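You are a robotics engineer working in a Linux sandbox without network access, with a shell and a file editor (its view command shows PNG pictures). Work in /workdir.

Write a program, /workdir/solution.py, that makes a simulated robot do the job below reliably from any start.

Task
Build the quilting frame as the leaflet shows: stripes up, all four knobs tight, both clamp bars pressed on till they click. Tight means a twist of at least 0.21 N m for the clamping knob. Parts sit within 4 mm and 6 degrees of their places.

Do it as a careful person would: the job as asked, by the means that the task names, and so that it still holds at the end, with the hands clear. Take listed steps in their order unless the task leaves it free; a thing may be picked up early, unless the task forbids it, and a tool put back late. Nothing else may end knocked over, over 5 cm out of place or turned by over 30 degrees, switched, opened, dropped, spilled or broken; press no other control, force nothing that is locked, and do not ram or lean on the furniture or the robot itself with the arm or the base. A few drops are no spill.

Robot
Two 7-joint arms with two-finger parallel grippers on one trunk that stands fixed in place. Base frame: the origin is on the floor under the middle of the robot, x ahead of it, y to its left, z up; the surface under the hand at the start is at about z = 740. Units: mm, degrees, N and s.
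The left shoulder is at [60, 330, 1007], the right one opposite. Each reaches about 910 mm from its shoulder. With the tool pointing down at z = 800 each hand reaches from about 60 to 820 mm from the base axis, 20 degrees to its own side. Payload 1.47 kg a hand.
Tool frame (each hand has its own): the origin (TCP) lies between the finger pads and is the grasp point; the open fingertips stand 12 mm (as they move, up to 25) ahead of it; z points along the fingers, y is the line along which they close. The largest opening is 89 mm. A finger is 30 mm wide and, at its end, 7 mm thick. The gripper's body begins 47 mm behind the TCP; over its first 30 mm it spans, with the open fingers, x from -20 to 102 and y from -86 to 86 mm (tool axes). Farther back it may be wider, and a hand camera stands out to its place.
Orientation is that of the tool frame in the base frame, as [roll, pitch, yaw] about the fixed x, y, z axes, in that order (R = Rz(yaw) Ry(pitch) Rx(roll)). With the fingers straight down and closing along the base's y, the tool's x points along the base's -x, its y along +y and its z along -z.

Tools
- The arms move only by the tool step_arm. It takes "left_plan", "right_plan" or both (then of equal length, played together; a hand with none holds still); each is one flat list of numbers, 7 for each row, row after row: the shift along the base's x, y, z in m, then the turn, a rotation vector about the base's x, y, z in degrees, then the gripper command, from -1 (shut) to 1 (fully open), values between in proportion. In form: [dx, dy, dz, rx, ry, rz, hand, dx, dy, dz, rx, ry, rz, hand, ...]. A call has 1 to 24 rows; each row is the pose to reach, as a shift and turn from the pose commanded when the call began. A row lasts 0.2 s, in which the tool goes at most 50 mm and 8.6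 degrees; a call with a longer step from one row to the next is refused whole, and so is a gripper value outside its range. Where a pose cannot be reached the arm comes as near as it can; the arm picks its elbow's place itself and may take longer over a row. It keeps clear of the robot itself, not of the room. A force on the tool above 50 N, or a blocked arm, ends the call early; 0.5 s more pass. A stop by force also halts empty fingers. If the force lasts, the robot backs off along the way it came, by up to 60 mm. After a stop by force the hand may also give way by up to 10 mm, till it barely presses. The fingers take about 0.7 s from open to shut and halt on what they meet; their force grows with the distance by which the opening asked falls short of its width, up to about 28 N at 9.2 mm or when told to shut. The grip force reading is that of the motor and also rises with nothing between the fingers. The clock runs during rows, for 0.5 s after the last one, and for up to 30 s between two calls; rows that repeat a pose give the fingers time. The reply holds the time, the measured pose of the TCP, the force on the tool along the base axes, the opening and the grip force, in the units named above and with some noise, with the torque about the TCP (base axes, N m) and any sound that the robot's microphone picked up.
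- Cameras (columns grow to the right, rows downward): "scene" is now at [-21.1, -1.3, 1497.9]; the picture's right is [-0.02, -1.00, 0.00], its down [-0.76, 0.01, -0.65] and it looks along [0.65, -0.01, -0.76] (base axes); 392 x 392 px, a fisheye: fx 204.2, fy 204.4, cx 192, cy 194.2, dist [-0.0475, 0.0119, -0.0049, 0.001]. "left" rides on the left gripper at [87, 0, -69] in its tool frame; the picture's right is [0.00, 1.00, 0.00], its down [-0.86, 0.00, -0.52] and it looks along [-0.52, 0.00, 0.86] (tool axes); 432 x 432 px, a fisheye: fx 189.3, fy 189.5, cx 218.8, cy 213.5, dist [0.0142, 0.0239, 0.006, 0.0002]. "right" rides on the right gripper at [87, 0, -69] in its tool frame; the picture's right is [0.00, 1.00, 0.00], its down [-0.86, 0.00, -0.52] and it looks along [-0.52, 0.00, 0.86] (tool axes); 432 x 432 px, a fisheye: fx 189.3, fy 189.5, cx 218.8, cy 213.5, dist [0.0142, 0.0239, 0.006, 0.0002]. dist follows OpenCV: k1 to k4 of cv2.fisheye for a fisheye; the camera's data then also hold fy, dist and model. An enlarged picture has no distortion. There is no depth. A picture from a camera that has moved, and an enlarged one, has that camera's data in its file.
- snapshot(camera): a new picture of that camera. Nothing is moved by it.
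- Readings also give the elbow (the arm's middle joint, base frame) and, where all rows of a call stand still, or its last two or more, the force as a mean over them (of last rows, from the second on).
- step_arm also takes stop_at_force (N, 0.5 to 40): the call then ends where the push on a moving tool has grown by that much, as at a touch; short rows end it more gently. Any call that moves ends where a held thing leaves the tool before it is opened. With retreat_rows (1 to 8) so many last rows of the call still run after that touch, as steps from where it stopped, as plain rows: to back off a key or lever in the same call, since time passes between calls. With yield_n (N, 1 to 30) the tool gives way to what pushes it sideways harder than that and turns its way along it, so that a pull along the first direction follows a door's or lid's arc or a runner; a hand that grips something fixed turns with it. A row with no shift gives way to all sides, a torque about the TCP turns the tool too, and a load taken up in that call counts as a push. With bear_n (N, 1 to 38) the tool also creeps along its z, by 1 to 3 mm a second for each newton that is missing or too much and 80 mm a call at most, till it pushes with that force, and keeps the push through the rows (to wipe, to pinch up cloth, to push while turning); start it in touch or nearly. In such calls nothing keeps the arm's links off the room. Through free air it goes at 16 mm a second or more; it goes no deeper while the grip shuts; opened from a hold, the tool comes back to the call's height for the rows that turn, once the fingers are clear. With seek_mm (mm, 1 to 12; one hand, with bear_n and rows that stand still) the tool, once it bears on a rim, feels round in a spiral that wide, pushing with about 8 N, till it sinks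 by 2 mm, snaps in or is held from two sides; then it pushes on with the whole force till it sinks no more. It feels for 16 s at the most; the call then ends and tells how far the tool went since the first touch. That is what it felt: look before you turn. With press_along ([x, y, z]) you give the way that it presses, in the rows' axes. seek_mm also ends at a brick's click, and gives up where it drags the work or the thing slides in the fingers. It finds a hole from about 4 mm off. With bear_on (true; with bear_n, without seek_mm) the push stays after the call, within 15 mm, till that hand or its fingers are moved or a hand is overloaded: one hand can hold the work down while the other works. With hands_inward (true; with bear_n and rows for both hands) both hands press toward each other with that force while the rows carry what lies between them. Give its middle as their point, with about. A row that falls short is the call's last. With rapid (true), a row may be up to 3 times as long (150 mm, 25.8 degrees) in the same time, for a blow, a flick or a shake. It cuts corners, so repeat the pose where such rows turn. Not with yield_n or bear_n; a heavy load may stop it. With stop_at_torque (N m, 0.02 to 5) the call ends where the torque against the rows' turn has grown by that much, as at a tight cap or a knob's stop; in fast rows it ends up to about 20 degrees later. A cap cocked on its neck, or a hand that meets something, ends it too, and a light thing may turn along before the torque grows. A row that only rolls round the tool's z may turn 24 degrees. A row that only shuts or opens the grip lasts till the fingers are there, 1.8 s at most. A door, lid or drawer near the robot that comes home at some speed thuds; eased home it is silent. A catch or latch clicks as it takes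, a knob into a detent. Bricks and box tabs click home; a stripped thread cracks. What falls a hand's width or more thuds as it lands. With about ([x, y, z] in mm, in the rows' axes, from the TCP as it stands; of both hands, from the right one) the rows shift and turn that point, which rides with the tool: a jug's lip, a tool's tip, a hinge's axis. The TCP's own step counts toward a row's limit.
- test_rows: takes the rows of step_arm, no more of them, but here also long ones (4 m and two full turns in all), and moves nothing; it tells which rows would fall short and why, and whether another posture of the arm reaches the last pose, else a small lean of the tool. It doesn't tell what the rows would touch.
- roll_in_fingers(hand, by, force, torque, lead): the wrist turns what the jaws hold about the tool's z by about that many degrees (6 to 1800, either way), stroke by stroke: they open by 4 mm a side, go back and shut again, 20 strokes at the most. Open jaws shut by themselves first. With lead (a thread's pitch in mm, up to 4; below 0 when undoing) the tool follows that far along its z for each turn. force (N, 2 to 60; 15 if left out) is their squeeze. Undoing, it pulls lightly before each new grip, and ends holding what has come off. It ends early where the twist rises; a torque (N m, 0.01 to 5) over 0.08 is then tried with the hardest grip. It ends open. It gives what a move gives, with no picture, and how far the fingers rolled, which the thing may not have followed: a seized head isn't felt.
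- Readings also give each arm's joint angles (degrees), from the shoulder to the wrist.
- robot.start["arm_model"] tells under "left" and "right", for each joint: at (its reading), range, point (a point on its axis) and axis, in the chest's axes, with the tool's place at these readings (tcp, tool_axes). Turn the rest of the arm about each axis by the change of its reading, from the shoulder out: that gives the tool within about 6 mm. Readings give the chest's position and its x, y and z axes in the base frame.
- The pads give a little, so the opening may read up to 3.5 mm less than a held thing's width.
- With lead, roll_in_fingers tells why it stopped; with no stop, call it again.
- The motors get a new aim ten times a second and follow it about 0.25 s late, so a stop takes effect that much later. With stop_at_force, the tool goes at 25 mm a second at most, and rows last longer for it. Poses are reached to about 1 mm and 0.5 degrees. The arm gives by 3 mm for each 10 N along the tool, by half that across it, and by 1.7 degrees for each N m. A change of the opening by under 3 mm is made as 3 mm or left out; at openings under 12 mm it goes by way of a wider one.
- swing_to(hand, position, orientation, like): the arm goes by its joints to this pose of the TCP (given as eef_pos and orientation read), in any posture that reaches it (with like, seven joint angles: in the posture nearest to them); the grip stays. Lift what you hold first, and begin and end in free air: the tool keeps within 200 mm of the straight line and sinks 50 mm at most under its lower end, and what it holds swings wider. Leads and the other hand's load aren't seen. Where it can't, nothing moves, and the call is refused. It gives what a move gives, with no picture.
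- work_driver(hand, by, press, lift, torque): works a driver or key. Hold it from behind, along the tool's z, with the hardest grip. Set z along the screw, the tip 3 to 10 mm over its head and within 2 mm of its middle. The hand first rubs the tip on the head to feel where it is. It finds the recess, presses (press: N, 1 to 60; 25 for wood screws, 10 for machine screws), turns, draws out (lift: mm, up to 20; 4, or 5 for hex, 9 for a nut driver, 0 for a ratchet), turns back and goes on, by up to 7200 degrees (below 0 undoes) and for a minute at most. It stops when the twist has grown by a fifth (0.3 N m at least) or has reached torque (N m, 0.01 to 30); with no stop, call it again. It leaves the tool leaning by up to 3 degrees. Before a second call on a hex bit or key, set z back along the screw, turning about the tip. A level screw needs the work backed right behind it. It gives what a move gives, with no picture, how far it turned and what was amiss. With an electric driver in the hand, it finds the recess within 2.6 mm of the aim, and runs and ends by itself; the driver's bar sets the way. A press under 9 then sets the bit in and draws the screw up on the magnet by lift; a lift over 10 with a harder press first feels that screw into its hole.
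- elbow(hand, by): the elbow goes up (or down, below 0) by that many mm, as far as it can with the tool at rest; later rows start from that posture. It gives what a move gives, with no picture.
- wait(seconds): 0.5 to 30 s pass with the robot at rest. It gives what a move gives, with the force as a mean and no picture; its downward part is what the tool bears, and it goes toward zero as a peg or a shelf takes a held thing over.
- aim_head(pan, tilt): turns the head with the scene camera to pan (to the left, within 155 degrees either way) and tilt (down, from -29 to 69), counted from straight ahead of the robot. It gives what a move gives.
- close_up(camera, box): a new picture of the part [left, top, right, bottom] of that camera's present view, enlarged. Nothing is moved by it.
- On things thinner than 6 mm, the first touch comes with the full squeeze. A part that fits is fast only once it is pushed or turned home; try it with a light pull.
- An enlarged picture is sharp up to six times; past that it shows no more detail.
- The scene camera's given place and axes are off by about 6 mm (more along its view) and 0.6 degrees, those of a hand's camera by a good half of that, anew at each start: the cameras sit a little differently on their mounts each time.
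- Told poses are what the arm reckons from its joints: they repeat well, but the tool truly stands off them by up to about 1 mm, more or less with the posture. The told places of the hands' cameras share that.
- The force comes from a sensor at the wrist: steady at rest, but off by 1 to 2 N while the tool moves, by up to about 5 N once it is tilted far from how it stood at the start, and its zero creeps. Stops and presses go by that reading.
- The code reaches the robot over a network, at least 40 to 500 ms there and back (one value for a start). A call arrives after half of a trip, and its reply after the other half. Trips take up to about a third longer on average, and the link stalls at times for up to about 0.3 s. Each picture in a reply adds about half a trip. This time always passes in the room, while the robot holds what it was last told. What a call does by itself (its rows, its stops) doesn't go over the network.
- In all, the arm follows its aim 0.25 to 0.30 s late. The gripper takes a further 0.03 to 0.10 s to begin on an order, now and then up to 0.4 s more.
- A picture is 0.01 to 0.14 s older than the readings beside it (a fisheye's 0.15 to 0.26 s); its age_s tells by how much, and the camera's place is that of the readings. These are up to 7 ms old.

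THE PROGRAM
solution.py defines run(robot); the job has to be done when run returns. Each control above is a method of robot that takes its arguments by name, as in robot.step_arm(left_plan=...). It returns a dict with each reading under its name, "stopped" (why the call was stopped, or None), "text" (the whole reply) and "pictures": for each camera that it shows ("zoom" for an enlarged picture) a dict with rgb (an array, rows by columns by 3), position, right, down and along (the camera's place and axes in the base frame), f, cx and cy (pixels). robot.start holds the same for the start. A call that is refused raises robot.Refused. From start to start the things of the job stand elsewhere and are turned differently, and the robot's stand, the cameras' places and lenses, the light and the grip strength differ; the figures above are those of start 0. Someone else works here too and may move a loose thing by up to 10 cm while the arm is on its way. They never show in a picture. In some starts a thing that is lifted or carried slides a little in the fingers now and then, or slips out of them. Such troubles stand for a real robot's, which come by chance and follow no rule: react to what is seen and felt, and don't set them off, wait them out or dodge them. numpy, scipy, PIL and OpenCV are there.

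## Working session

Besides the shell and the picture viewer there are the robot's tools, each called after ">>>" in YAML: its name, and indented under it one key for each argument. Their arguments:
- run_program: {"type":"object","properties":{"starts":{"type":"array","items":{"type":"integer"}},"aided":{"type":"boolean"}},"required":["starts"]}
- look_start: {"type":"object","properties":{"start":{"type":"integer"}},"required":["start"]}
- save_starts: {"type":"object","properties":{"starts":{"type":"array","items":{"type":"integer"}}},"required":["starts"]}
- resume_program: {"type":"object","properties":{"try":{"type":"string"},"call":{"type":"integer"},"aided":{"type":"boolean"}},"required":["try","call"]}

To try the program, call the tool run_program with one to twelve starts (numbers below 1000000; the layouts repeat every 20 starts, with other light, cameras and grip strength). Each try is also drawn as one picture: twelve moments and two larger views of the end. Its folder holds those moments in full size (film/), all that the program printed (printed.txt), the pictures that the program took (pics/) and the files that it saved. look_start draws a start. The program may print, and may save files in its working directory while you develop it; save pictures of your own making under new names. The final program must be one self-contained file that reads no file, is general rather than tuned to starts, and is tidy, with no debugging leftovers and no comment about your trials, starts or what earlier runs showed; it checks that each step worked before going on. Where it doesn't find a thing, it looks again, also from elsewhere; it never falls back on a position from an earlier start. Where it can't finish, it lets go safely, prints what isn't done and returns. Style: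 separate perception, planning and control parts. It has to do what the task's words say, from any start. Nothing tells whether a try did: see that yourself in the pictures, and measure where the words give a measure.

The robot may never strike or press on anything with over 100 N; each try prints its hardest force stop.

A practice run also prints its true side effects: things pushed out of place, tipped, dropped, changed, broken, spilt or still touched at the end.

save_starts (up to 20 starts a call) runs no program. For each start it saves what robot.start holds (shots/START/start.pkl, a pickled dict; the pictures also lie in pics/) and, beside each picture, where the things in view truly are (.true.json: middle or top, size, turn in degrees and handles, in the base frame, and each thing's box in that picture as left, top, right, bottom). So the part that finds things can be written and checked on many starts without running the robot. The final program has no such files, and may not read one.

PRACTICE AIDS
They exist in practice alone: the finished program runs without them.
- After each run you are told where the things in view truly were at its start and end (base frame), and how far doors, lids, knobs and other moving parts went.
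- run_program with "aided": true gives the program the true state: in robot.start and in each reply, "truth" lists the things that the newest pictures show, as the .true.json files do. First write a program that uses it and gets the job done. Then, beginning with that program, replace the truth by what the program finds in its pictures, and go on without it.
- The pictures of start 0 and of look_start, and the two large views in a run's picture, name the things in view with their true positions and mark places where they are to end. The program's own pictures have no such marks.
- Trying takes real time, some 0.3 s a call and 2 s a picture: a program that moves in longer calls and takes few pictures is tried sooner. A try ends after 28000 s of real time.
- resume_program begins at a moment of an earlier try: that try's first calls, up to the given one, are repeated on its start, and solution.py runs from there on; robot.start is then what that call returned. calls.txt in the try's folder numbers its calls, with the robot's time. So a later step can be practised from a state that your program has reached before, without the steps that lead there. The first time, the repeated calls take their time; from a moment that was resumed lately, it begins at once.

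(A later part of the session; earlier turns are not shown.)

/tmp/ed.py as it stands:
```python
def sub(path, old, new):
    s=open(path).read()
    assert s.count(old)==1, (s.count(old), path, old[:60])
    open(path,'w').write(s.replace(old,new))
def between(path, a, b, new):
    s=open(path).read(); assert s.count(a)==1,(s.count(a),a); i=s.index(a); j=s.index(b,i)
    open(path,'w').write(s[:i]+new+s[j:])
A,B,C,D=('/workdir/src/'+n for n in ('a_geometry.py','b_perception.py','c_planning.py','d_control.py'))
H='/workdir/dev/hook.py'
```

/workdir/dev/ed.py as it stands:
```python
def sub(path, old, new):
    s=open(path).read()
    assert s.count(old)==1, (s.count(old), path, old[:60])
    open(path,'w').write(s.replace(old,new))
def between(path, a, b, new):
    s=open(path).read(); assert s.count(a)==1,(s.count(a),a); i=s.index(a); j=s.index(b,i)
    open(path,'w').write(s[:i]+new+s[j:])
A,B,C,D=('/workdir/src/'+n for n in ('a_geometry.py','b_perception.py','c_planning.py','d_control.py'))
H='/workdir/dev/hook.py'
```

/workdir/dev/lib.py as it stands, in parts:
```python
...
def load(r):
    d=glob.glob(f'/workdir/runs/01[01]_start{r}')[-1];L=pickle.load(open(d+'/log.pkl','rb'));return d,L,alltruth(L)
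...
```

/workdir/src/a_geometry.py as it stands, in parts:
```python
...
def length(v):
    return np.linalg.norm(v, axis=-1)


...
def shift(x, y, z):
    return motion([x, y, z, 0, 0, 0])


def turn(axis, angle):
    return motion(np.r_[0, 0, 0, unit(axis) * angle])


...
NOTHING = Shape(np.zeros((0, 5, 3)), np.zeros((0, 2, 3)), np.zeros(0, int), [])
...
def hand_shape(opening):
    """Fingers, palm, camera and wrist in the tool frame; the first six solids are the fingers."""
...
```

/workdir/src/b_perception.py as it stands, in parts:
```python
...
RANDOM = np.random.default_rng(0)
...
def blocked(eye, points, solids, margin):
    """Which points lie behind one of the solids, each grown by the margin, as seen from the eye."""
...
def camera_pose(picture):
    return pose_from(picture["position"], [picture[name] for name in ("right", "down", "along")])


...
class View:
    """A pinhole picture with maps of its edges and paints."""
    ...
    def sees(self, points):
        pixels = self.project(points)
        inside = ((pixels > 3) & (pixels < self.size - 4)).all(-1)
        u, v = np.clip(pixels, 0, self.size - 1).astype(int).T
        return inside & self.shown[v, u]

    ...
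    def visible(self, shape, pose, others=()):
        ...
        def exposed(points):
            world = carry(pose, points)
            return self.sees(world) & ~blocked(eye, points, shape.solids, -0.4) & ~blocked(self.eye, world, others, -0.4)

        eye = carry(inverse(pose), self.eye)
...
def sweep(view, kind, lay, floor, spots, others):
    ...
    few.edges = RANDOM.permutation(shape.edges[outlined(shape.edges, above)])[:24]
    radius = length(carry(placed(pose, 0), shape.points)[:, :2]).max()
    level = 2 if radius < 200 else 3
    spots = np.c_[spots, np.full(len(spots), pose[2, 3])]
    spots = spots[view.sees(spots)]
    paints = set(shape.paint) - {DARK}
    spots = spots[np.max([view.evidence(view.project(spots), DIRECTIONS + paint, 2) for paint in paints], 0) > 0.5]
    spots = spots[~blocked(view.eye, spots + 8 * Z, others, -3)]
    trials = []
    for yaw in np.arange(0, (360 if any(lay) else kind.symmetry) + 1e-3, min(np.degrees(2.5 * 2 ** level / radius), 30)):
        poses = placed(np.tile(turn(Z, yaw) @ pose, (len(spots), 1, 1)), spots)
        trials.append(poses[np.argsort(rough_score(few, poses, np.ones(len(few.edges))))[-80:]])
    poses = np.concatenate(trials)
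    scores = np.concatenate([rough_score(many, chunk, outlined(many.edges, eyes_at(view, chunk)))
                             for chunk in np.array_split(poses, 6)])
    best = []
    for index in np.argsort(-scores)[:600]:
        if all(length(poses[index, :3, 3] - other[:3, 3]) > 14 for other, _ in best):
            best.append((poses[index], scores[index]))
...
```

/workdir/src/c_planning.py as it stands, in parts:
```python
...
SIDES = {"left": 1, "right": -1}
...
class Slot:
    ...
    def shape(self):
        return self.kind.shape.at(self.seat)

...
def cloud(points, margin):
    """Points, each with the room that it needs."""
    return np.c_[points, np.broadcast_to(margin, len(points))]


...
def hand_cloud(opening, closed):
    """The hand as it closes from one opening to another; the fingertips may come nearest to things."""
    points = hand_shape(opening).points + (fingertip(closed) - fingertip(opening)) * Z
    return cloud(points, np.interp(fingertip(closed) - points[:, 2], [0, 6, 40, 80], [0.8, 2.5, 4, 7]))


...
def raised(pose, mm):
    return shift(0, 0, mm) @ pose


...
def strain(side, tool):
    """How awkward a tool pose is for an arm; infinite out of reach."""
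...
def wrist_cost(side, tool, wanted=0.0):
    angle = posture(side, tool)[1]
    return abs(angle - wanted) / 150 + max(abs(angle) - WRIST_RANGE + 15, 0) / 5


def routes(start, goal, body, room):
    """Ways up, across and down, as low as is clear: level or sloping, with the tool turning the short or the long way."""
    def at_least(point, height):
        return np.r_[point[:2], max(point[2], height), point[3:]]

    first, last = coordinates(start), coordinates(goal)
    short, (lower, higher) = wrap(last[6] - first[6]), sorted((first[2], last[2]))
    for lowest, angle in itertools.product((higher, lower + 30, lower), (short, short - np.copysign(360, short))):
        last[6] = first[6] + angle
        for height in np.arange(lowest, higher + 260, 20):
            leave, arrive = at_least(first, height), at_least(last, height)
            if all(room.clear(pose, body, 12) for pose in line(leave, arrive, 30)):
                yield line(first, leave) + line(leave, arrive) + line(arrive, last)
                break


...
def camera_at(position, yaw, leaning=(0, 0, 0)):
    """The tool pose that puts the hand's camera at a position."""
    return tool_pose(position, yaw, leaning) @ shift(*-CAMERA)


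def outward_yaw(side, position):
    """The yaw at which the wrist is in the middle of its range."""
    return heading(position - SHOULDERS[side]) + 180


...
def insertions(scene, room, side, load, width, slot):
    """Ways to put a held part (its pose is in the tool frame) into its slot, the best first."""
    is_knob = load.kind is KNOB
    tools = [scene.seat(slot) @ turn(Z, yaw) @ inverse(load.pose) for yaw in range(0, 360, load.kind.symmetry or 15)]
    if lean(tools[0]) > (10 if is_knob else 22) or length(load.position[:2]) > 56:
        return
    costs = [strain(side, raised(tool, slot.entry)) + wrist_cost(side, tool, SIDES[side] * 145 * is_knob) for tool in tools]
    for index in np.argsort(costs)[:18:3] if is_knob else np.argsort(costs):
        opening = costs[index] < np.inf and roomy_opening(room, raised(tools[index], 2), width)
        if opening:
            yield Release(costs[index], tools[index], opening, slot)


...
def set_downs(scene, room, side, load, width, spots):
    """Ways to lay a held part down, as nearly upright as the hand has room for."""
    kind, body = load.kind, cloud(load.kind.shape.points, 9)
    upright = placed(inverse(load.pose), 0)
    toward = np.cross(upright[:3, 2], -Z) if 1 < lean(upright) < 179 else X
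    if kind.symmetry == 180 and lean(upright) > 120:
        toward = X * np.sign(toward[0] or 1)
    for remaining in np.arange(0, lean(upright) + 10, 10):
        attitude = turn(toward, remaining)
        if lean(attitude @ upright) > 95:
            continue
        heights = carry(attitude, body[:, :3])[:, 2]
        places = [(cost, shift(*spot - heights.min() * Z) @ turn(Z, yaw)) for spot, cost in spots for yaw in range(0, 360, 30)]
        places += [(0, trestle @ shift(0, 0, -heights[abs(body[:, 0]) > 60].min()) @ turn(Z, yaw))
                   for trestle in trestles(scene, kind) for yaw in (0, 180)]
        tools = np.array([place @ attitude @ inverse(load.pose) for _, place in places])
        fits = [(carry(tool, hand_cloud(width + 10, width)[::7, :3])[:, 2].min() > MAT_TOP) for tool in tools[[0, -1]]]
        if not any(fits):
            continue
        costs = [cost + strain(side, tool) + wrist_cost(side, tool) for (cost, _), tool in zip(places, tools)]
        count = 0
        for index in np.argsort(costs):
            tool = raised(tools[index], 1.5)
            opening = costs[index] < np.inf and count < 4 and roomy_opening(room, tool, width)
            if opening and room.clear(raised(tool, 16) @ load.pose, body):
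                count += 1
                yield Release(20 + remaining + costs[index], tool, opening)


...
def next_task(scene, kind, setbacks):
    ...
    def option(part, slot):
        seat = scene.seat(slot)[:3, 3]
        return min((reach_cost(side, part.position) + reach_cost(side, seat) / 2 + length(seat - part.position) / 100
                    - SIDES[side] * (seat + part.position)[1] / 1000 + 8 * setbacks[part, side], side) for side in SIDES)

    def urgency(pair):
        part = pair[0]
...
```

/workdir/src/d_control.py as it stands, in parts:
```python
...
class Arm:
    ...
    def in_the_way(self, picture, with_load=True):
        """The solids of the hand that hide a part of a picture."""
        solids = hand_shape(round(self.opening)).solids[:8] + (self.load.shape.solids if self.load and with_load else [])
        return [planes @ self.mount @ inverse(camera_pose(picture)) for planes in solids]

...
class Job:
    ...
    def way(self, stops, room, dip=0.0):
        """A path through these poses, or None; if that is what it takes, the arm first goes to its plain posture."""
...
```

```bash
cd /workdir && sed -n 1,380p src/d_control.py
```

```text
# ======================================================================================
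# Control: the arms and the job
# ======================================================================================

ROWS_PER_CALL = 24
THREAD_PITCH = 1.25
TIGHT = 0.33                        # N m; the task asks for 0.21, and the reading is noisy
SEATED = 3.5                        # how far above its seat a part may seem to be
SETBACKS_PER_STEP = 12
MOVES_PER_STEP = 16
SURE = 0.62                         # the support from which a fit is believed
AIMS = [(0, 0), (0, 0), (1.3, 0), (-1.3, 0), (0, 1.3), (0, -1.3), (2.6, 0), (-2.6, 0),
        (1.6, 2), (-1.6, -2), (1.6, -2), (-1.6, 2)]     # offsets along the tool's x and y, tried in turn
VIEWPOINTS = (110, 70, 0), (110, -50, -20), (0, 150, 70), (0, -110, -90)    # of the frame: back, aside and yaw


class Setback(Exception):
    """A step did not go as planned; it can be tried again after a new look."""


class Unreachable(Setback):
    """The arm has no way to a pose, and has not moved."""


class Arm:
    """One arm with its gripper and its camera."""

    def __init__(self, robot, side, readings, clicks):
        self.robot, self.side, self.readings, self.clicks = robot, side, readings, clicks
        chest = pose_from(readings["chest position"], readings["chest axes"])
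        self.linkage = Linkage(readings["arm_model"][side], chest)
        self.lens = readings["pictures"][side]
        self.mount, self.correction = inverse(self.pose) @ camera_pose(self.lens), np.eye(4)
        self.cast = colour_cast(self.lens["rgb"])
        self.aim = self.pose            # the pose that the arm is told, from which it strays a little at random
        self.asked = self.opening       # the opening that the gripper is told
        self.load = None                # the part in the fingers, its pose in the tool frame

    def reading(self, name):
        return np.array(self.readings[f"{self.side}_{name}"], float)

    @property
    def pose(self):
        pose = shift(*self.reading("eef_pos"))
        pose[:3, :3] = Rotation.from_euler("xyz", self.reading("orientation"), degrees=True).as_matrix()
        return pose

    @property
    def opening(self):
        return float(self.reading("opening"))

    @property
    def joints(self):
        return self.reading("joint angles")

    @property
    def contorted(self):
        """Whether the elbow has drifted far from its plain place above the arm."""
        return abs(self.joints[[2, 4]]).max() > 25

    @property
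    def twist(self):
        """The torque that resists a clockwise turn of the tool."""
        return -self.reading("wrist_torque") @ self.pose[:3, 2]

    @property
    def holds_something(self):
        return self.asked == 0 and self.opening > 6

    @property
    def body(self):
        opening = round(max(self.asked, self.opening))
        return np.concatenate([hand_cloud(opening, opening), cloud((self.load.shape if self.load else NOTHING).points, 3)])

    def rows(self, origin, path):
        rows = [np.r_[(pose - origin)[:3, 3] / 1000, step_of(pose @ inverse(origin))[3:],
                      min(2 * self.asked / WIDE_OPEN - 1, 1)] for pose in path]
        return {f"{self.side}_plan": np.ravel(rows).tolist()}

    def reaches(self, path):
        some = [path[index] for index in np.linspace(0, len(path) - 1, min(len(path), ROWS_PER_CALL)).astype(int)]
        try:
            return not some or "every row is in reach" in self.robot.test_rows(**self.rows(self.aim, some))["text"]
        except self.robot.Refused:
            return False

    def follow(self, path, **options):
        """Moves along tool poses, one for each row; tells whether a stop that was asked for ended it."""
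        path = [self.aim] + list(path)
        for first in range(0, len(path) - 1, ROWS_PER_CALL):
            reply = self.robot.step_arm(**self.rows(path[first], path[first + 1:][:ROWS_PER_CALL]), **options)
            self.readings.update(reply)
            told = path[min(first + ROWS_PER_CALL, len(path) - 1)]
            stray = step_of(inverse(told) @ self.pose)
            self.aim = self.pose if reply["stopped"] or length(stray) > 5 else told @ motion(0.25 * stray)
            self.clicks += [sound for sound in ("snap", "click") if sound in reply["text"]]
            if self.load and not self.holds_something:
                raise Setback(f"the {self.load.kind.name} has left the fingers")
            if reply["stopped"] and not options:
                raise Setback(reply["stopped"])
            if reply["stopped"]:
                return True
        return False

    def move(self, goal, mm=25.0):
        self.follow(straight(self.aim, goal, mm))

    def swing(self, goal, joint_angles):
        """Goes by the joints to a pose, in the posture nearest to these angles."""
        orientation = Rotation.from_matrix(goal[:3, :3]).as_euler("xyz", degrees=True)
        reply = self.robot.swing_to(hand=self.side, position=goal[:3, 3].tolist(), orientation=orientation.tolist(),
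                                    like=joint_angles.tolist())
        self.readings.update(reply)
        self.aim = self.pose
        if reply["stopped"]:
            raise Setback(reply["stopped"])

    def feel(self, goal, force):
        """Goes straight to the goal, slowly at the end; tells whether a touch stopped it."""
        start = self.aim
        way = (start - goal)[:3, 3]
        near = shift(*way * min(10 / max(length(way), 1e-6), 1)) @ goal
        return self.follow(straight(start, near, 5)[:-1] + straight(near, goal, 2), stop_at_force=force)

    def grip(self, opening):
        self.asked = opening
        self.follow([self.aim])

    def let_go(self, opening):
        """Opens the fingers; gives the part that they held, in the base frame."""
        part, self.load = Thing(self.load.kind, self.pose @ self.load.pose, 1.0), None
        self.grip(opening)
        return part

    def roll(self, angle, step=20.0, about=np.eye(4), **options):
        """Turns about the z axis of a pose in the tool frame; clockwise it follows the thread down."""
        start, count = self.aim @ about, int(np.ceil(abs(angle) / step))
        path = [start @ motion([0, 0, max(part, 0) * THREAD_PITCH / 360, 0, 0, part]) @ inverse(about)
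                for part in np.linspace(0, angle, count + 1)[1:]]
        return self.follow(path, **options)

    def room_to_roll(self, direction):
        """How far the wrist can turn clockwise (1) or the other way (-1)."""
        return max(WRIST_RANGE + direction * SIDES[self.side] * self.joints[-1], 0)

    def in_the_way(self, picture, with_load=True):
        """The solids of the hand that hide a part of a picture."""
        solids = hand_shape(round(self.opening)).solids[:8] + (self.load.shape.solids if self.load and with_load else [])
        return [planes @ self.mount @ inverse(camera_pose(picture)) for planes in solids]

    def snapshot(self):
        picture = self.robot.snapshot(camera=self.side)["pictures"][self.side]
        self.cast = colour_cast(picture["rgb"]) if self.cast is None else self.cast
        return picture

    def overhead(self, picture):
        """A whole picture as a view of the table from straight above."""
        camera = camera_pose(picture) @ self.correction
        return View.overhead(picture, camera, 0 if self.cast is None else self.cast,
                             camera[:3, 3] - 60 * unit(camera[:3, 1] * [1, 1, 0]), self.in_the_way(picture))

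    def close_ups(self, points, pad=14, with_load=True, widest=170):
        """Enlarged views of these points."""
        rays = carry(inverse(self.pose @ self.mount @ self.correction), points)
        rays = rays[unit(rays)[:, 2] > 0.57]
        boxes = tiles(fisheye_pixels(self.lens, rays), pad, len(self.lens["rgb"]), widest) if len(rays) else []
        pictures = [self.robot.close_up(camera=self.side, box=box)["pictures"]["zoom"] for box in boxes]
        return [View(picture["rgb"], 0 if self.cast is None else self.cast, camera_pose(picture) @ self.correction,
                     picture["f"], (picture["cx"], picture["cy"]), length(rays).mean(), self.in_the_way(picture, with_load))
                for picture in pictures]


def table_spots(middle, reach):
    """A grid of places around a point."""
    return np.stack(np.meshgrid(*(np.arange(-half, half, 7.0) for half in reach)), -1).reshape(-1, 2) + middle[:2]


class Job:
    """Builds the frame part by part, with one arm at a time."""

    def __init__(self, robot):
        readings = dict(robot.start)
        self.troubles = Setback, robot.Refused, ValueError      # the last comes from a fit with nothing to go by
        self.clicks = []                # those heard since the part in hand was picked up
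        self.arms = {side: Arm(robot, side, readings, self.clicks) for side in SIDES}
        self.arm = self.arms["left"]
        self.scene = Scene(Thing(BASE, shift(500, 0, MAT_TOP + 11)))
        self.setbacks = Counter()       # for each part and arm
        self.last_seen = {}             # for each kind, where one went missing
        self.in_doubt = False           # whether the frame is to be looked over before the work goes on

    # ---- the steps of the leaflet ----

    def build(self):
        """Does the steps in their order, and looks at the result of each before going on."""
        steps = [partial(self.fit_all, PARTS[:count]) for count in range(1, len(PARTS) + 1)]
        return all(self.insist(step) for step in [self.survey] + steps)

    def insist(self, step):
        """Tries a step till it gets through, within a limit on setbacks; tells whether it did."""
        for _ in range(SETBACKS_PER_STEP):
            try:
                step()
                return True
            except self.troubles as setback:
                print(f"Setback: {setback}.")
                self.free_the_hand()
        return False

    def fit_all(self, kinds):
        """Fits the parts of these kinds that are not in their places yet."""
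        for _ in range(MOVES_PER_STEP):
            if self.in_doubt:
                self.inspect()
            due = [kind for kind in kinds if self.scene.open_slots(kind)]
            if not due:
                return
            self.advance(due[0])
            self.in_doubt = not self.scene.open_slots(due[0])
        raise Setback("the work makes no headway")

    def advance(self, kind):
        """Brings one part of a kind into its slot, or into a better position for that."""
        scene = self.scene
        if sum(part.kind is kind for part in scene.loose) < len(scene.open_slots(kind)):
            self.find_missing(kind)
        side, part, slot = next_task(scene, kind, self.setbacks)
        self.setbacks[part, side] += 1
        self.use(side)
        views = self.examine(part)
        if scene.slot_around(part):
            slot = scene.slot_around(part)
        elif grasp := self.choose_grasp(part, slot):
            self.take(part, grasp, views)
            part, slot = self.deliver(slot)
        elif self.tries(part) > 1:
            return self.drag(part)
        else:
            raise Unreachable(f"the {side} hand has no way to take a {kind.name}")
        if slot:
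            self.secure(part, slot)
            self.confirm(part, slot)

    def tries(self, part):
        return sum(self.setbacks[part, side] for side in SIDES)

    def inspect(self):
        """Looks the frame over; a part that isn't seen in its place counts as loose again."""
        scene, views, unseen = self.scene, [], self.scene.topmost()
        sides = sorted(SIDES, key=lambda side: side != self.arm.side)
        for side, (back, aside, yaw) in itertools.product(sides, VIEWPOINTS):
            if views and not unseen:
                break
            if side != self.arm.side:
                self.use(side)
            place = scene.base.position + [-back, SIDES[side] * aside, 260]
            if self.try_travel(camera_at(place, SIDES[side] * yaw), LOOKING_OPENING):
                views += self.arm.close_ups(carry(scene.base.pose, scene.frame().points), 10, widest=120)
                if not self.locate_frame(views):
                    self.find_frame()
                    raise Setback("the frame is not where it was")
                unseen = [slot for slot in unseen if not self.sits(views, slot)]
        if not views:
            raise Unreachable("the frame can't be looked at")
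        self.in_doubt = False
        for slot in unseen:
            print(f"A fitted {slot.kind.name} is not seen in its place.")
            slot.filled = False
            scene.loose.append(Thing(slot.kind, scene.seat(slot)))

    def finish(self):
        """Leaves both hands empty and clear of the work."""
        self.free_the_hand()
        for side in SIDES:
            try:
                self.park(side)
            except self.troubles as setback:
                print(f"The {side} arm is not parked: {setback}.")

    def free_the_hand(self):
        """After a setback: lays down what the hand holds and backs away from the work."""
        arm, self.in_doubt = self.arm, True
        try:
            if arm.load and arm.holds_something:
                arm.move(raised(arm.pose, 40))
                self.set_down(self.choose_release(None))
                return
        except self.troubles:
            pass
        try:
            if arm.load:
                self.last_seen[arm.load.kind], arm.load = arm.pose[:3, 3], None
                if arm.holds_something:
                    arm.feel(raised(arm.pose, MAT_TOP + 25 - arm.pose[2, 3]), 3)
            if arm.holds_something:
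                arm.grip(arm.opening + 12)
            if arm.pose[2, 3] < 950:
                arm.move(raised(backed(arm.pose, 25), 25))
        except self.troubles as setback:
            print(f"The hand could not back away: {setback}.")

    # ---- moving about ----

    def direct_way(self, stops, room, dip=0.0):
        """A path through these poses that the arm can follow from its present posture, or None."""
        arm = self.arm
        path = way_through(arm.side, arm.linkage, arm.joints, arm.aim, stops, dip, arm.body, room)
        return path if path is not None and arm.reaches(path) else None

    def way(self, stops, room, dip=0.0):
        """A path through these poses, or None; if that is what it takes, the arm first goes to its plain posture."""
        arm, (start, angles) = self.arm, home(self.arm.side)
        path = self.direct_way(stops, room, dip)
        if path is None and abs(arm.joints - angles).max() > 5:
            if way_through(arm.side, arm.linkage, angles, start, stops, dip, arm.body, room) is not None:
                self.withdraw(start, angles)
                return self.direct_way(stops, room, dip)
        return path

    def try_travel(self, goal, opening=None):
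        """Goes to a pose, coming from above; tells whether there was a way."""
        arm, before = self.arm, self.arm.asked
        arm.asked = before if opening is None else opening
        path = self.way([goal], Room(self.scene))
        if path is None:
            arm.asked = before
            return False
        arm.follow(path)
        return True

    def travel(self, goal, opening=None):
        if not self.try_travel(goal, opening):
            raise Unreachable("a pose is out of reach")

    def withdraw(self, goal, angles):
        """Brings the hand high above the work and swings the arm from there to a plain stance."""
        arm, room, middle = self.arm, Room(self.scene), home(self.arm.side)[0]
        if arm.pose[2, 3] < 1040:
            ways = (self.direct_way([middle @ turn(Z, yaw)], room) for yaw in (0, 60, -60, 120, -120))
            arm.follow(next(filter(None, ways), straight(arm.aim, raised(arm.aim, 1020 - arm.aim[2, 3]))))
        if arm.pose[2, 3] < 970:
            raise Unreachable(f"the {arm.side} arm has no way up")
        if arm.contorted and length((goal - middle)[:3, 3]) > 1:
            arm.swing(*home(arm.side))
        arm.swing(goal, angles)

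    def use(self, side):
        """Puts one arm to work and parks the other."""
        for other in SIDES.keys() - {side}:
            self.park(other)
        self.arm = self.arms[side]
        if self.arm.contorted:
            self.withdraw(*home(side))

    def park(self, side):
        self.arm, (goal, angles) = self.arms[side], parking(self.scene, side)
        if length((self.arm.pose - goal)[:3, 3]) > 25 or self.arm.contorted:
            self.withdraw(goal, angles)

    # ---- looking ----

    def survey(self):
        """Finds the base, calibrates both cameras on it and then finds everything else."""
        scene, views = self.scene, []
        self.find_base()
        for side in SIDES:
            self.use(side)
            views += self.calibrate_camera()
        scene.mat = find_mat(views) or scene.mat
        spots = table_spots(scene.mat.position + 25 * X, (240, 560))
        for kind in (LONG_RAIL, LEG, SHORT_RAIL, KNOB, BAR):
            lays = kind.lays if kind in (KNOB, BAR) else kind.lays[:1]
            found = search(views, kind, spots, [MAT_TOP - 2], lays, scene.things())
            scene.loose += [part for part in found[:kind.count] if part.score > 0.55]
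        rests = search(views, REST, table_spots(scene.mat.position, (155, 430)), [MAT_TOP], REST.lays, scene.things())
        scene.props = [rest for rest in rests[:REST.count] if rest.score > 0.55]
        scene.props.append(find_leaflet(views, scene.mat, scene.things()))

    def find_base(self):
```

```bash
cd /workdir && sed -n 381,723p src/d_control.py
```

```text
        """Finds the base in wide views; where they don't show it, the hands move for the next look."""
        scene, views = self.scene, [arm.overhead(arm.snapshot()) for arm in self.arms.values()]
        found = search(views, BASE, table_spots(np.array([500, 0]), (250, 450)), [MAT_TOP], BASE.lays, [])
        if not found or found[0].score < 0.45:
            for side, sign in SIDES.items():
                self.arm = self.arms[side]
                self.travel(tool_pose([RANDOM.uniform(330, 480), sign * RANDOM.uniform(130, 280), 1080], 0))
            raise Setback("the base is not in view")
        scene.base.pose = placed(levelled(found[0].pose), [*found[0].position[:2], MAT_TOP + 11])
        scene.mat.pose = placed(scene.base.pose, [*scene.base.position[:2], MAT_TOP])

    def calibrate_camera(self):
        """Looks at the base from several sides to learn how the camera sits; gives wide views of this side."""
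        arm, base, sign = self.arm, self.scene.base, SIDES[self.arm.side]
        close, wide, arm.correction = [], [], np.eye(4)
        for back, aside, height, yaw, roll in ((150, 130, 1040, 10, 0), (60, 10, 1040, 40, 0), (30, 170, 1010, 40, 30),
                                               (10, 40, 1040, 200, 0), (40, 250, 1040, 80, 0)):
            place = np.r_[base.position[:2] + [-back, sign * aside], height]
            if self.try_travel(camera_at(place, sign * yaw, -sign * roll * X), WIDE_OPEN):
                wide += [arm.snapshot()] if aside > 100 and not roll else []
                close += arm.close_ups(base.shape.points, 10, widest=400) if aside < 200 else []
        result = calibrate(close, base)
        if result is None:
            raise Setback("the views of the base don't agree")
        arm.correction, base.pose = result
        return [arm.overhead(picture) for picture in wide]

    def search_around(self, middle, kind, floors):
        """Candidates for a thing, from a wide view above a place."""
        poses = {side: camera_at([*middle[:2], 1060], outward_yaw(side, middle) + RANDOM.uniform(-130, 130)) for side in SIDES}
        self.use(min(SIDES, key=lambda side: min(strain(side, poses[side]), 40) - SIDES[side] * middle[1] / 500))
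        if not self.try_travel(poses[self.arm.side]):
            return []
        known = self.scene.things() if kind in PARTS else self.scene.props
        view = self.arm.overhead(self.arm.snapshot())
        return [thing for thing in search([view], kind, table_spots(middle, (220, 220)), floors, kind.lays, known)[:3]
                if thing.score > 0.4]

    def find_missing(self, kind):
        """Looks for a part around the place where it was last, and then all over the table."""
        scene = self.scene
        places = [scene.base.position + [x, y, 0] for y in (0, 200, -200, 380, -380) for x in (-130, 30)]
        last = self.last_seen.get(kind, scene.base.position)
        for middle in [last] + sorted(places, key=lambda place: length(place - last)):
            above_frame = length(middle[:2] - scene.base.position[:2]) < 300
            floors = [MAT_TOP - 2] + [MAT_TOP + 22, MAT_TOP + 100][:above_frame * (1 + (kind is not LEG))]
            for part in self.search_around(middle, kind, floors):
                scene.loose.append(part)
                try:
                    self.examine(part)
                    self.last_seen[kind] = part.position
                    return
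                except Setback:
                    scene.loose = [other for other in scene.loose if other is not part]
        raise Setback(f"a {kind.name} is nowhere in view")

    def examine(self, part):
        """Measures a loose part and its neighbours in close views from two places; gives the views."""
        arm, scene = self.arm, self.scene
        options = grasps(arm.side, part)
        yaw = coordinates(options[0].tool)[6] if options else outward_yaw(arm.side, part.position)
        pairs = look_pairs(scene, arm.side, part, yaw)
        for pair in pairs[min(self.tries(part) // 3, len(pairs) // 2):][:4]:
            views = []
            for tool in sorted(pair, key=lambda tool: length((tool - arm.pose)[:3, 3])):
                if self.try_travel(tool, LOOKING_OPENING):
                    views.append(arm.close_ups(part.shape.points, 24))
            if len(views) == 2:
                break
        else:
            raise Unreachable(f"the hand can't get above a {part.kind.name}")
        views, others = views[0] + views[1], solids_of(scene.things(part))
        found = pin_down(views, part, 8, others)
        if found.score < SURE:
            self.lose(part)
        part.pose = fit_resting(views, found, others)
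        return views

    def lose(self, part):
        self.scene.loose.remove(part)
        self.last_seen[part.kind] = part.position
        raise Setback(f"a {part.kind.name} is not where it was")

    def watch_load(self):
        """Measures how the part sits in the fingers."""
        arm = self.arm
        views = arm.close_ups(carry(arm.pose, arm.load.shape.points), with_load=False)
        pose, score = fit_held(views, arm.pose, arm.load, solids_of(self.scene.things()))
        if score < 0.5:
            raise Setback(f"the {arm.load.kind.name} can't be made out in the fingers")
        arm.load.pose = pose

    def locate_frame(self, views, others=()):
        """Follows the frame in close views; tells whether they show it."""
        scene = self.scene
        for mm in (4, 10):
            pose, score = fit_frame(views, scene.frame(), scene.base.pose, mm, others)
            if score > 0.55:
                scene.base.pose = pose
                return True
        return False

    def find_frame(self):
        """Looks for the frame, as far as it is built, in a wide view."""
        base = self.scene.base
        for found in self.search_around(base.position, Kind("frame", self.scene.frame(), 1, 360), [MAT_TOP])[:1]:
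            yaw = wrap(2 * heading((inverse(base.pose) @ found.pose)[:3, 0])) / 2
            base.pose = placed(base.pose @ turn(Z, yaw), [*found.position[:2], base.position[2]])

    # ---- handling ----

    def choose_grasp(self, part, slot):
        """The best grasp from which the arm can bring the part to its slot or to a free spot, or None."""
        room = Room(self.scene, part)
        plans = (plan for count in (4, 16) for plan in plan_moves(self.scene, self.arm.side, part, slot, count)[:count])
        return next((grasp for grasp, release in plans if self.way([grasp.tool, release.tool], room, 30)), None)

    def drag(self, part):
        """Slides a part that the fingers can't get around toward free room, with their closed tips on top of it."""
        arm, room, slide = self.arm, Room(self.scene, part), shift(*way_out(self.scene, part))
        points = part.shape.points
        top = points[length((points - part.position)[:, :2]) < 16, 2].max() + fingertip(0)
        tools = [tool_pose([*part.position[:2], top], yaw) for yaw in range(0, 360, 30)]
        for tool in sorted(tools, key=partial(wrist_cost, arm.side)):
            if all(room.open_to(pose, hand_cloud(0, 0)) for pose in (tool, slide @ tool)):
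                if self.try_travel(raised(tool, 12), 0) and arm.feel(raised(tool, -8), 2.5):
                    arm.follow(straight(arm.aim, slide @ arm.aim, 4), bear_n=4)
                    arm.move(raised(arm.pose, 30))
                    part.pose = slide @ part.pose
                    return
        raise Unreachable(f"the {arm.side} hand can't get at a {part.kind.name}")

    def take(self, part, grasp, views):
        """Picks a part up."""
        arm, scene = self.arm, self.scene
        hold = inverse(grasp.tool) @ part.pose
        points = carry(hold, part.kind.shape.points)
        clearing = fingertip(grasp.width) - points[abs(points[:, 0]) < 30, 2].min() + 12
        self.travel(backed(grasp.tool, clearing), grasp.opening)

        last_views, others = arm.close_ups(part.shape.points), solids_of(scene.things(part))
        check = refine(last_views, part.kind.shape, part.pose, spreads(1, 1), others)
        if support(last_views, part.kind.shape, check, others)[0] < 0.55:
            self.lose(part)
        before, part.pose = part.pose, fit_resting(views + last_views, part, others)
        tool = shift(*carry(part.pose @ inverse(before), grasp.tool[:3, 3]) - grasp.tool[:3, 3]) @ grasp.tool
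        if arm.feel(tool, 4):
            if length((arm.pose - tool)[:3, 3]) > 3:
                raise Setback(f"the fingers touched something on the way to a {part.kind.name}")
            arm.move(backed(arm.pose, 1.5))
        arm.grip(0)
        if not 0.5 * grasp.width < arm.opening < grasp.width + 5:
            arm.grip(grasp.opening)
            raise Setback(f"the fingers did not close on the {part.kind.name}")
        scene.loose.remove(part)
        self.clicks.clear()
        arm.load = Thing(part.kind, squared(inverse(arm.pose) @ part.pose, part.kind))
        arm.move(raised(arm.pose, 30), 10)
        self.watch_load()

    def choose_release(self, slot):
        arm, scene = self.arm, self.scene
        room, spots = Room(scene), free_spots(scene, Thing(arm.load.kind, arm.pose @ arm.load.pose))
        options = releases(scene, room, arm.side, arm.load, round(arm.opening), slot, spots)
        for release in itertools.islice(options, 24):
            if self.way([release.tool], room, 30):
                return release
        raise Unreachable(f"there is no place for the {arm.load.kind.name}")

    def deliver(self, slot):
        """Lets the held part go in its slot, else on a free spot; gives the part, and the slot if it is there."""
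        for aim in AIMS:
            release = self.choose_release(slot)
            if release.slot is None:
                return self.set_down(release), None
            if self.insert(release, aim):
                return self.put(release), slot
        return self.set_down(self.choose_release(None)), None

    def put(self, release):
        part = self.arm.let_go(release.opening)
        self.scene.loose.append(part)
        return part

    def set_down(self, release):
        arm = self.arm
        self.travel(raised(release.tool, 16))
        self.watch_load()
        arm.feel(raised(release.tool, -2), 2.5)
        part = self.put(release)
        arm.move(backed(arm.pose, 35), 12)
        return part

    def sight_seat(self, slot, tool):
        """The slot's seat, measured from beside the tool pose above it."""
        arm, scene = self.arm, self.scene
        room, above = Room(scene), raised(tool, slot.entry + 22)
        places = [raised(above @ shift(0, aside, 0), up) for aside in (-50, 50) for up in (0, 40, 80)]
        places = sorted((pose for pose in places if room.clear(pose, arm.body, 8)),
                        key=lambda pose: pose[2, 3] / 10 + posture(arm.side, pose)[0] / 50)
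        if not any(self.try_travel(pose) for pose in places):
            raise Unreachable(f"the place of the {slot.kind.name} can't be looked at")
        views = arm.close_ups(carry(scene.seat(slot), slot.kind.shape.points), 30)
        if not self.locate_frame(views):
            raise Setback("the frame is not where it was")
        guide, seat = slot.guide.at(inverse(slot.seat)), scene.seat(slot)
        others = [planes @ inverse(scene.base.pose) for planes in scene.frame().solids]
        seat = refine(views, guide, seat, np.array([0.5, 0.5, 0.3, 0, 0, 0.2]), others)
        if support(views, guide, seat, others)[0] < 0.3:
            raise Setback(f"the place of the {slot.kind.name} does not look right")
        return seat

    def insert(self, release, aim):
        """Lowers the held part into its slot; tells whether it went in."""
        arm, slot, scene = self.arm, release.slot, self.scene
        spin, planned = inverse(scene.seat(slot)) @ release.tool @ arm.load.pose, arm.load.pose
        slot.fast = False
        seat = self.sight_seat(slot, release.tool)
        if slot.kind is KNOB:
            self.gauge(slot, release.tool)
        self.watch_load()
        if displacement(slot.kind.shape, planned, arm.load.pose) > 5:
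            return False
        tool = seat @ spin @ inverse(arm.load.pose) @ shift(*aim, 0)
        self.travel(raised(tool, slot.entry + 6))
        depth_to_enter = max(slot.entry - 5, slot.stop)
        arm.feel(raised(tool, depth_to_enter if depth_to_enter > slot.stop + 3 else slot.stop - 3), 4)
        self.watch_load()
        if scene.rise(slot, arm.pose @ arm.load.pose) > (slot.entry + depth_to_enter) / 2 + 0.4:
            arm.move(raised(arm.pose, 16), 8)
            return False
        if slot.kind is KNOB:
            arm.roll(arm.room_to_roll(1), 8, arm.load.pose @ DOWN, stop_at_torque=0.2)
        elif depth_to_enter > slot.stop + 3:
            arm.feel(raised(arm.pose, -1 - scene.rise(slot, arm.pose @ arm.load.pose)), 6)
        return True

    def gauge(self, slot, tool):
        """Touches the held knob down on the rail beside its stud, which tells how deep it sits in the fingers."""
        arm, scene = self.arm, self.scene
        beside = shift(*scene.base.pose[:3, 1] * -np.copysign(45, slot.seat[1, 3])) @ tool
        self.travel(raised(beside, 14))
        if arm.feel(raised(beside, -6), 4):
            knob = arm.pose @ arm.load.pose
            arm.load.pose = inverse(arm.pose) @ raised(knob, -scene.rise(slot, knob))
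        arm.move(raised(arm.pose, 24), 12)

    def secure(self, part, slot):
        """Brings a part that has entered its slot home."""
        if slot.fast and self.scene.rise(slot, part.pose) < SEATED:
            return
        if part.kind is KNOB:
            self.screw_down(part, slot)
        elif part.kind is BAR:
            self.press_down(part, slot, 36, (0, -50, 50))
        elif self.scene.rise(slot, part.pose) > SEATED:
            self.press_down(part, slot, 12, (0,))
        slot.fast = part.kind in (KNOB, BAR)
        self.clicks.clear()

    def screw_down(self, knob, slot):
        """Turns a knob on its stud, stroke by stroke, till it is tight."""
        arm, seat = self.arm, self.scene.seat(slot)
        place = np.r_[knob.position[:2], seat[2, 3] + fingertip(30) - 2.5]
        if length(arm.pose[:3, 3] - place) > 20:
            self.travel(tool_pose(place + 40 * Z, outward_yaw(arm.side, place)), 44)
        for _ in range(12):
            arm.move(tool_pose(place, coordinates(arm.aim)[6]), 10)
            arm.roll(-arm.room_to_roll(-1), 23)
            slack = arm.twist
            arm.grip(0)
            if not 26 < arm.opening < 34:
                arm.grip(44)
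                raise Setback("the fingers did not close on the knob")
            firm = 0
            if arm.roll(arm.room_to_roll(1), stop_at_torque=0.15):
                for _ in range(min(20, int(arm.room_to_roll(1) / 4))):
                    arm.roll(4)
                    firm = firm + 1 if arm.twist - slack > TIGHT else 0
                    if firm == 2:
                        break
            arm.grip(44)
            if firm == 2:
                knob.pose = placed(knob.pose, [*place[:2], seat[2, 3]])
                return
        raise Setback("the knob does not get tight")

    def press_down(self, part, slot, force, offsets):
        """Presses on a part with the closed fingertips, at one place after another till it clicks."""
        arm, seat = self.arm, self.scene.seat(slot)
        top, rise = part.kind.shape.points[:, 2].max() + fingertip(0), self.scene.rise(slot, part.pose)
        yaw = min((heading(seat[:3, 0]) + half for half in (0, 180)),
                  key=lambda yaw: abs(wrap(yaw - coordinates(arm.pose)[6])))
        for offset in offsets:
            tool = tool_pose(carry(seat, [offset, 0, top]), yaw)
            above = raised(tool, rise + 12)
            arm.move(raised(arm.pose, max((above - arm.pose)[2, 3], 0)))
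            self.travel(above, 0)
            if not arm.feel(raised(tool, -6), 4):
                raise Setback(f"the fingertips did not meet the {part.kind.name}")
            arm.follow([arm.aim] * 12, bear_n=force)
            arm.aim = arm.pose
            arm.move(above)
            if self.clicks:
                break
        if part.kind is BAR and not self.clicks:
            raise Setback("the clamp bar does not click")
        part.pose = raised(part.pose, -rise)

    def confirm(self, part, slot):
        """Looks whether a part sits in its slot, from above it and if need be from beside it."""
        arm, scene, views = self.arm, self.scene, []
        arm.move(raised(arm.pose, max(part.shape.points[:, 2].max() + 55 - arm.pose[2, 3], 0)))
        if arm.asked == 0:
            arm.grip(LOOKING_OPENING)
        above = arm.aim
        for aside in (0, 60, -60):
            if aside == 0 or self.try_travel(raised(above, 25) @ shift(0, aside, 0)):
                views += arm.close_ups(part.shape.points, 20)
                if self.locate_frame(views, slot.kind.shape.at(scene.seat(slot)).solids) and self.sits(views, slot):
                    scene.loose.remove(part)
                    slot.filled = True
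                    return
        raise Setback(f"the {part.kind.name} does not sit in its place")

    def sits(self, views, slot):
        """Whether the views show a part seated in the slot."""
        scene = self.scene
        rest = BASE.shape + union(other.shape for other in scene.slots if other.filled and other is not slot)
        spread, others = np.array([0.6, 0.6, 3, 1, 1, 0.5]), rest.at(scene.base.pose).solids
        pose, score = best_fit(views, slot.kind.shape, [scene.seat(slot)] * 2, spread, others)
        return score > 0.55 and scene.rise(slot, pose) < SEATED


def run(robot):
    job = Job(robot)
    try:
        job.build()
    finally:
        job.finish()
    undone = Counter(slot.kind.name for slot in job.scene.slots if not slot.filled)
    print("Not done: " + ", ".join(f"{count} x {name}" for name, count in undone.items()) if undone
          else "The quilting frame is built.")
```

```bash
cd /workdir/dev && python3 - <<'E'
from ed import *
sub(B,"""            return self.sees(world) & ~blocked(eye, points, shape.solids, -0.4) & ~blocked(self.eye, world, others, -0.4)
""","""            hidden = blocked(eye, points, shape.solids, -0.4) | blocked(self.eye, world, others, -0.4)
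            return self.sees(world) & ~hidden
""")
sub(B,"""    trials = []
    for yaw in np.arange(0, (360 if any(lay) else kind.symmetry) + 1e-3, min(np.degrees(2.5 * 2 ** level / radius), 30)):
""","""    trials, pace = [], min(np.degrees(2.5 * 2 ** level / radius), 30)
    for yaw in np.arange(0, (360 if any(lay) else kind.symmetry) + 1e-3, pace):
""")
sub(C,'''"""Ways up, across and down, as low as is clear: level or sloping, with the tool turning the short or the long way."""''',
 '''"""Ways up, across and down, as low as is clear: level or sloping, with the tool turning either way round."""''')
sub(C,"""    costs = [strain(side, raised(tool, slot.entry)) + wrist_cost(side, tool, SIDES[side] * 145 * is_knob) for tool in tools]
""","""    wound_back = SIDES[side] * 145 * is_knob
    costs = [strain(side, raised(tool, slot.entry)) + wrist_cost(side, tool, wound_back) for tool in tools]
""")
sub(C,"""        places = [(cost, shift(*spot - heights.min() * Z) @ turn(Z, yaw)) for spot, cost in spots for yaw in range(0, 360, 30)]
""","""        places = [(cost, shift(*spot - heights.min() * Z) @ turn(Z, yaw))
                  for spot, cost in spots for yaw in range(0, 360, 30)]
""")
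sub(C,"""                    - SIDES[side] * (seat + part.position)[1] / 1000 + 8 * setbacks[part, side], side) for side in SIDES)
""","""                    - SIDES[side] * (seat + part.position)[1] / 1000 + 8 * setbacks[part, side], side)
                   for side in SIDES)
""")
sub(D,"""        opening = round(max(self.asked, self.opening))
        return np.concatenate([hand_cloud(opening, opening), cloud((self.load.shape if self.load else NOTHING).points, 3)])
""","""        opening, held = round(max(self.asked, self.opening)), self.load.shape if self.load else NOTHING
        return np.concatenate([hand_cloud(opening, opening), cloud(held.points, 3)])
""")
sub(D,"""        solids = hand_shape(round(self.opening)).solids[:8] + (self.load.shape.solids if self.load and with_load else [])
""","""        held = self.load.shape if self.load and with_load else NOTHING
        solids = hand_shape(round(self.opening)).solids[:8] + held.solids
""")
sub(D,"""        return [View(picture["rgb"], 0 if self.cast is None else self.cast, camera_pose(picture) @ self.correction,
                     picture["f"], (picture["cx"], picture["cy"]), length(rays).mean(), self.in_the_way(picture, with_load))
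                for picture in pictures]
""","""        return [View(picture["rgb"], 0 if self.cast is None else self.cast, camera_pose(picture) @ self.correction,
                     picture["f"], (picture["cx"], picture["cy"]), length(rays).mean(),
                     self.in_the_way(picture, with_load)) for picture in pictures]
""")
sub(D,"""        poses = {side: camera_at([*middle[:2], 1060], outward_yaw(side, middle) + RANDOM.uniform(-130, 130)) for side in SIDES}
""","""        poses = {side: camera_at([*middle[:2], 1060], outward_yaw(side, middle) + RANDOM.uniform(-130, 130))
                 for side in SIDES}
""")
E
cd /workdir && awk 'length>120{print FILENAME": "FNR": "$0}' src/*.py; ./mk.sh; cat mk.sh; cat dev/hook.py; cd dev; (OMP_NUM_THREADS=1 OPENBLAS_NUM_THREADS=1 timeout 550 python3 mock.py 0 4 2>&1 | tail -20)
```

```text
2068 solution.py
#!/bin/bash
cd /workdir; cat src/a_geometry.py src/b_perception.py src/c_planning.py src/d_control.py "$@" > solution.py; python3 -m py_compile solution.py && wc -l solution.py


# ---- practice only ----
import pickle, time, traceback
np.set_printoptions(precision=1, suppress=True, linewidth=200)
_T = open('trace.txt', 'w', buffering=1); _REC = []; _S = {'t': 0, 'truth': [], 'n': 0}
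_NAMES = {'frame base': BASE, 'frame leg': LEG, 'short rail': SHORT_RAIL, 'striped long rail': LONG_RAIL, 'clamping knob': KNOB, 'clamp bar': BAR}
def _log(*a): print(f"#{_S['n']} t{_S['t']:.0f}", *a, file=_T)
def _vs(kind, pose):
    c = carry(pose, kind.shape.points); c = (c.min(0) + c.max(0)) / 2
    T = [t for t in _S['truth'] if _NAMES.get(t['name']) is kind]
    s = f"{kind.name} at {c} tilt {tilt(pose):.1f}"
    if not T: return s
    t = min(T, key=lambda t: length(c - t['centre']))
    return s + f" err {c - t['centre']} truetilt {t['tilt']}"
class _Proxy:
    def __init__(s, r): s.r = r; s.start = r.start; s.Refused = r.Refused; s.keep('start', {}, r.start)
    def keep(s, name, kw, rep):
        d = dict(rep); d['pictures'] = {k: {a: b for a, b in v.items() if a != 'rgb'} for k, v in (rep.get('pictures') or {}).items()}
        _REC.append((name, kw, d)); _S['t'] = rep.get('time_s', _S['t'])
        if rep.get('truth'): _S['truth'] = rep['truth']
    def __getattr__(s, name):
        def f(**kw):
            _S['n'] += 1
            try: rep = getattr(s.r, name)(**kw)
            except s.r.Refused as e: _REC.append((name, kw, str(e))); _log('REFUSED', name, e); raise
            s.keep(name, kw, rep)
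            extra = [l for l in rep['text'].split('\n') if l and not l.startswith(('time_s', 'left_', 'right_', 'chest', 'head', 'every row', 'hardest press', 'stops so far', 'truth', 'picture', 'left joints', 'right joints'))]
            if name == 'step_arm' and (extra or len(kw) > 1):
                d = 'left' if 'left_plan' in kw else 'right'
                _log('   ', {k: v for k, v in kw.items() if 'plan' not in k}, rep[d + '_eef_pos'], 'F', rep[d + '_ft_force'], 'T', rep[d + '_wrist_torque'], 'op', rep[d + '_opening'], ' | '.join(extra)[:150].replace('the force on the tool changed by as much as was asked', 'FORCE').replace("; the commanded pose now lies on the row's line, as far along as the tool got", ''))
            if name == 'test_rows' and extra: _log('    test:', ' | '.join(extra)[:220])
            return rep
        return f
def _wrap(owner, name, show):
    g = globals(); old = getattr(owner, name) if owner else g[name]
    def new(*a, **k):
        t0 = time.process_time(); r = old(*a, **k)
        try: _log(name, show(r, *a, **k), f'({time.process_time() - t0:.0f}s)' if time.process_time() - t0 > 3 and not owner else '')
        except Exception as e: _log(name, 'hook error', repr(e))
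        return r
    setattr(owner, name, new) if owner else g.__setitem__(name, new)
_wrap(None, 'search', lambda r, v, kind, *a: f"{kind.name} " + ' '.join(f'{t.score:.2f}@{t.position}' for t in r[:kind.count + 1]))
_wrap(None, 'calibrate', lambda r, *a: r and step_of(r[0]))
_wrap(None, 'next_task', lambda r, *a: f"===== {r[0]} {r[1].kind.name} {r[1].position} -> {r[2].seat[:2, 3]}")
_wrap(None, 'pin_down', lambda r, *a: f"{r.score:.2f} " + _vs(r.kind, r.pose))
_wrap(None, 'fit_resting', lambda r, v, t, o: _vs(t.kind, r))
_wrap(None, 'fit_held', lambda r, v, tool, load, o: f"{r[1]:.2f} moved {(r[0] - load.pose)[:3, 3]} {step_of(r[0] @ inverse(load.pose))[3:]} " + _vs(load.kind, tool @ r[0]))
_wrap(None, 'fit_frame', lambda r, v, s, p, *a: f"{r[1]:.2f} moved {step_of(inverse(p) @ r[0])[[0, 1, 5]]} " + _vs(BASE, r[0]))
_wrap(Job, 'sight_seat', lambda r, j, slot, t: r is not None and step_of(inverse(j.scene.seat(slot)) @ r))
_wrap(Job, 'choose_release', lambda r, j, s: f"cost {r.cost:.0f} lean {lean(r.tool):.0f} slot {bool(r.slot)} at {r.tool[:3, 3]} open {r.opening}")
_wrap(Job, 'insert', lambda r, j, rel, aim: f"{r} {aim}")
_wrap(Scene, 'rise', lambda r, *a: f"{r:.1f}")
_wrap(Job, 'sits', lambda r, j, v, slot: f"{r} {slot.kind.name} {slot.seat[:2, 3]} score {_S['fit']:.2f}")
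_wrap(Job, 'inspect', lambda r, *a: 'done')
_wrap(Job, 'confirm', lambda r, j, part, slot: '>>> Fitted ' + part.kind.name)
_wrap(Arm, 'swing', lambda r, a, *x: f"{a.reading('joint angles')} at {a.pose[:3, 3]}")
_wrap(Job, 'drag', lambda r, *a: 'done')
_wrap(Job, 'withdraw', lambda r, j, *a: traceback.extract_stack(limit=3)[0].name)
_bf = best_fit
def best_fit(*a, **k):
    r = _bf(*a, **k); _S['fit'] = r[1]; return r
_sup = support
def support(*a, **k):
    r = _sup(*a, **k)
    if traceback.extract_stack(limit=2)[0].name in ('take', 'sight_seat'): _log('support', traceback.extract_stack(limit=2)[0].name, f'{r[0]:.2f}')
    return r
_wrap(Arm, 'grip', lambda r, a, o: f"{o} -> {a.opening} at {a.pose[:3, 3]} lean {lean(a.pose):.0f} j7 {a.joints[-1]}")
_wrap(Arm, 'roll', lambda r, a, ang, *x, **k: f"{ang:.0f} twist {a.twist:.2f} j7 {a.joints[-1]}")
_print = print
def print(*a, **k):
    if k: return _print(*a, **k)
    _log('>>>', *a)
    if not str(a[0]).startswith('Fitted'): _print(f"#{_S['n']}", *a)
_run = run
def run(robot):
    try: _run(_Proxy(robot))
    except Exception: _log(traceback.format_exc()); _print(traceback.format_exc()[-600:])
    finally: pickle.dump(_REC, open('replies.pkl', 'wb'))
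0 True base [ 515. -123.] elbow room 320 swings 22 15s: ~ knl48 v10 knl90 v0 clr180 v90T clr90 v0T 
1 True base [494.  21.] elbow room 207 swings 22 11s:  
2 True base [ 453. -117.] elbow room 275 swings 24 20s: ~ knr90 v60 knl48 v0 knr90 v50 knr48 v10 
3 True base [ 424. -130.] elbow room 200 swings 24 14s: ~ ~ ~ ~ v0 ~ ~ 
```

```bash
cd /workdir && ./mk.sh dev/hook.py
```

```text
2147 solution.py
```

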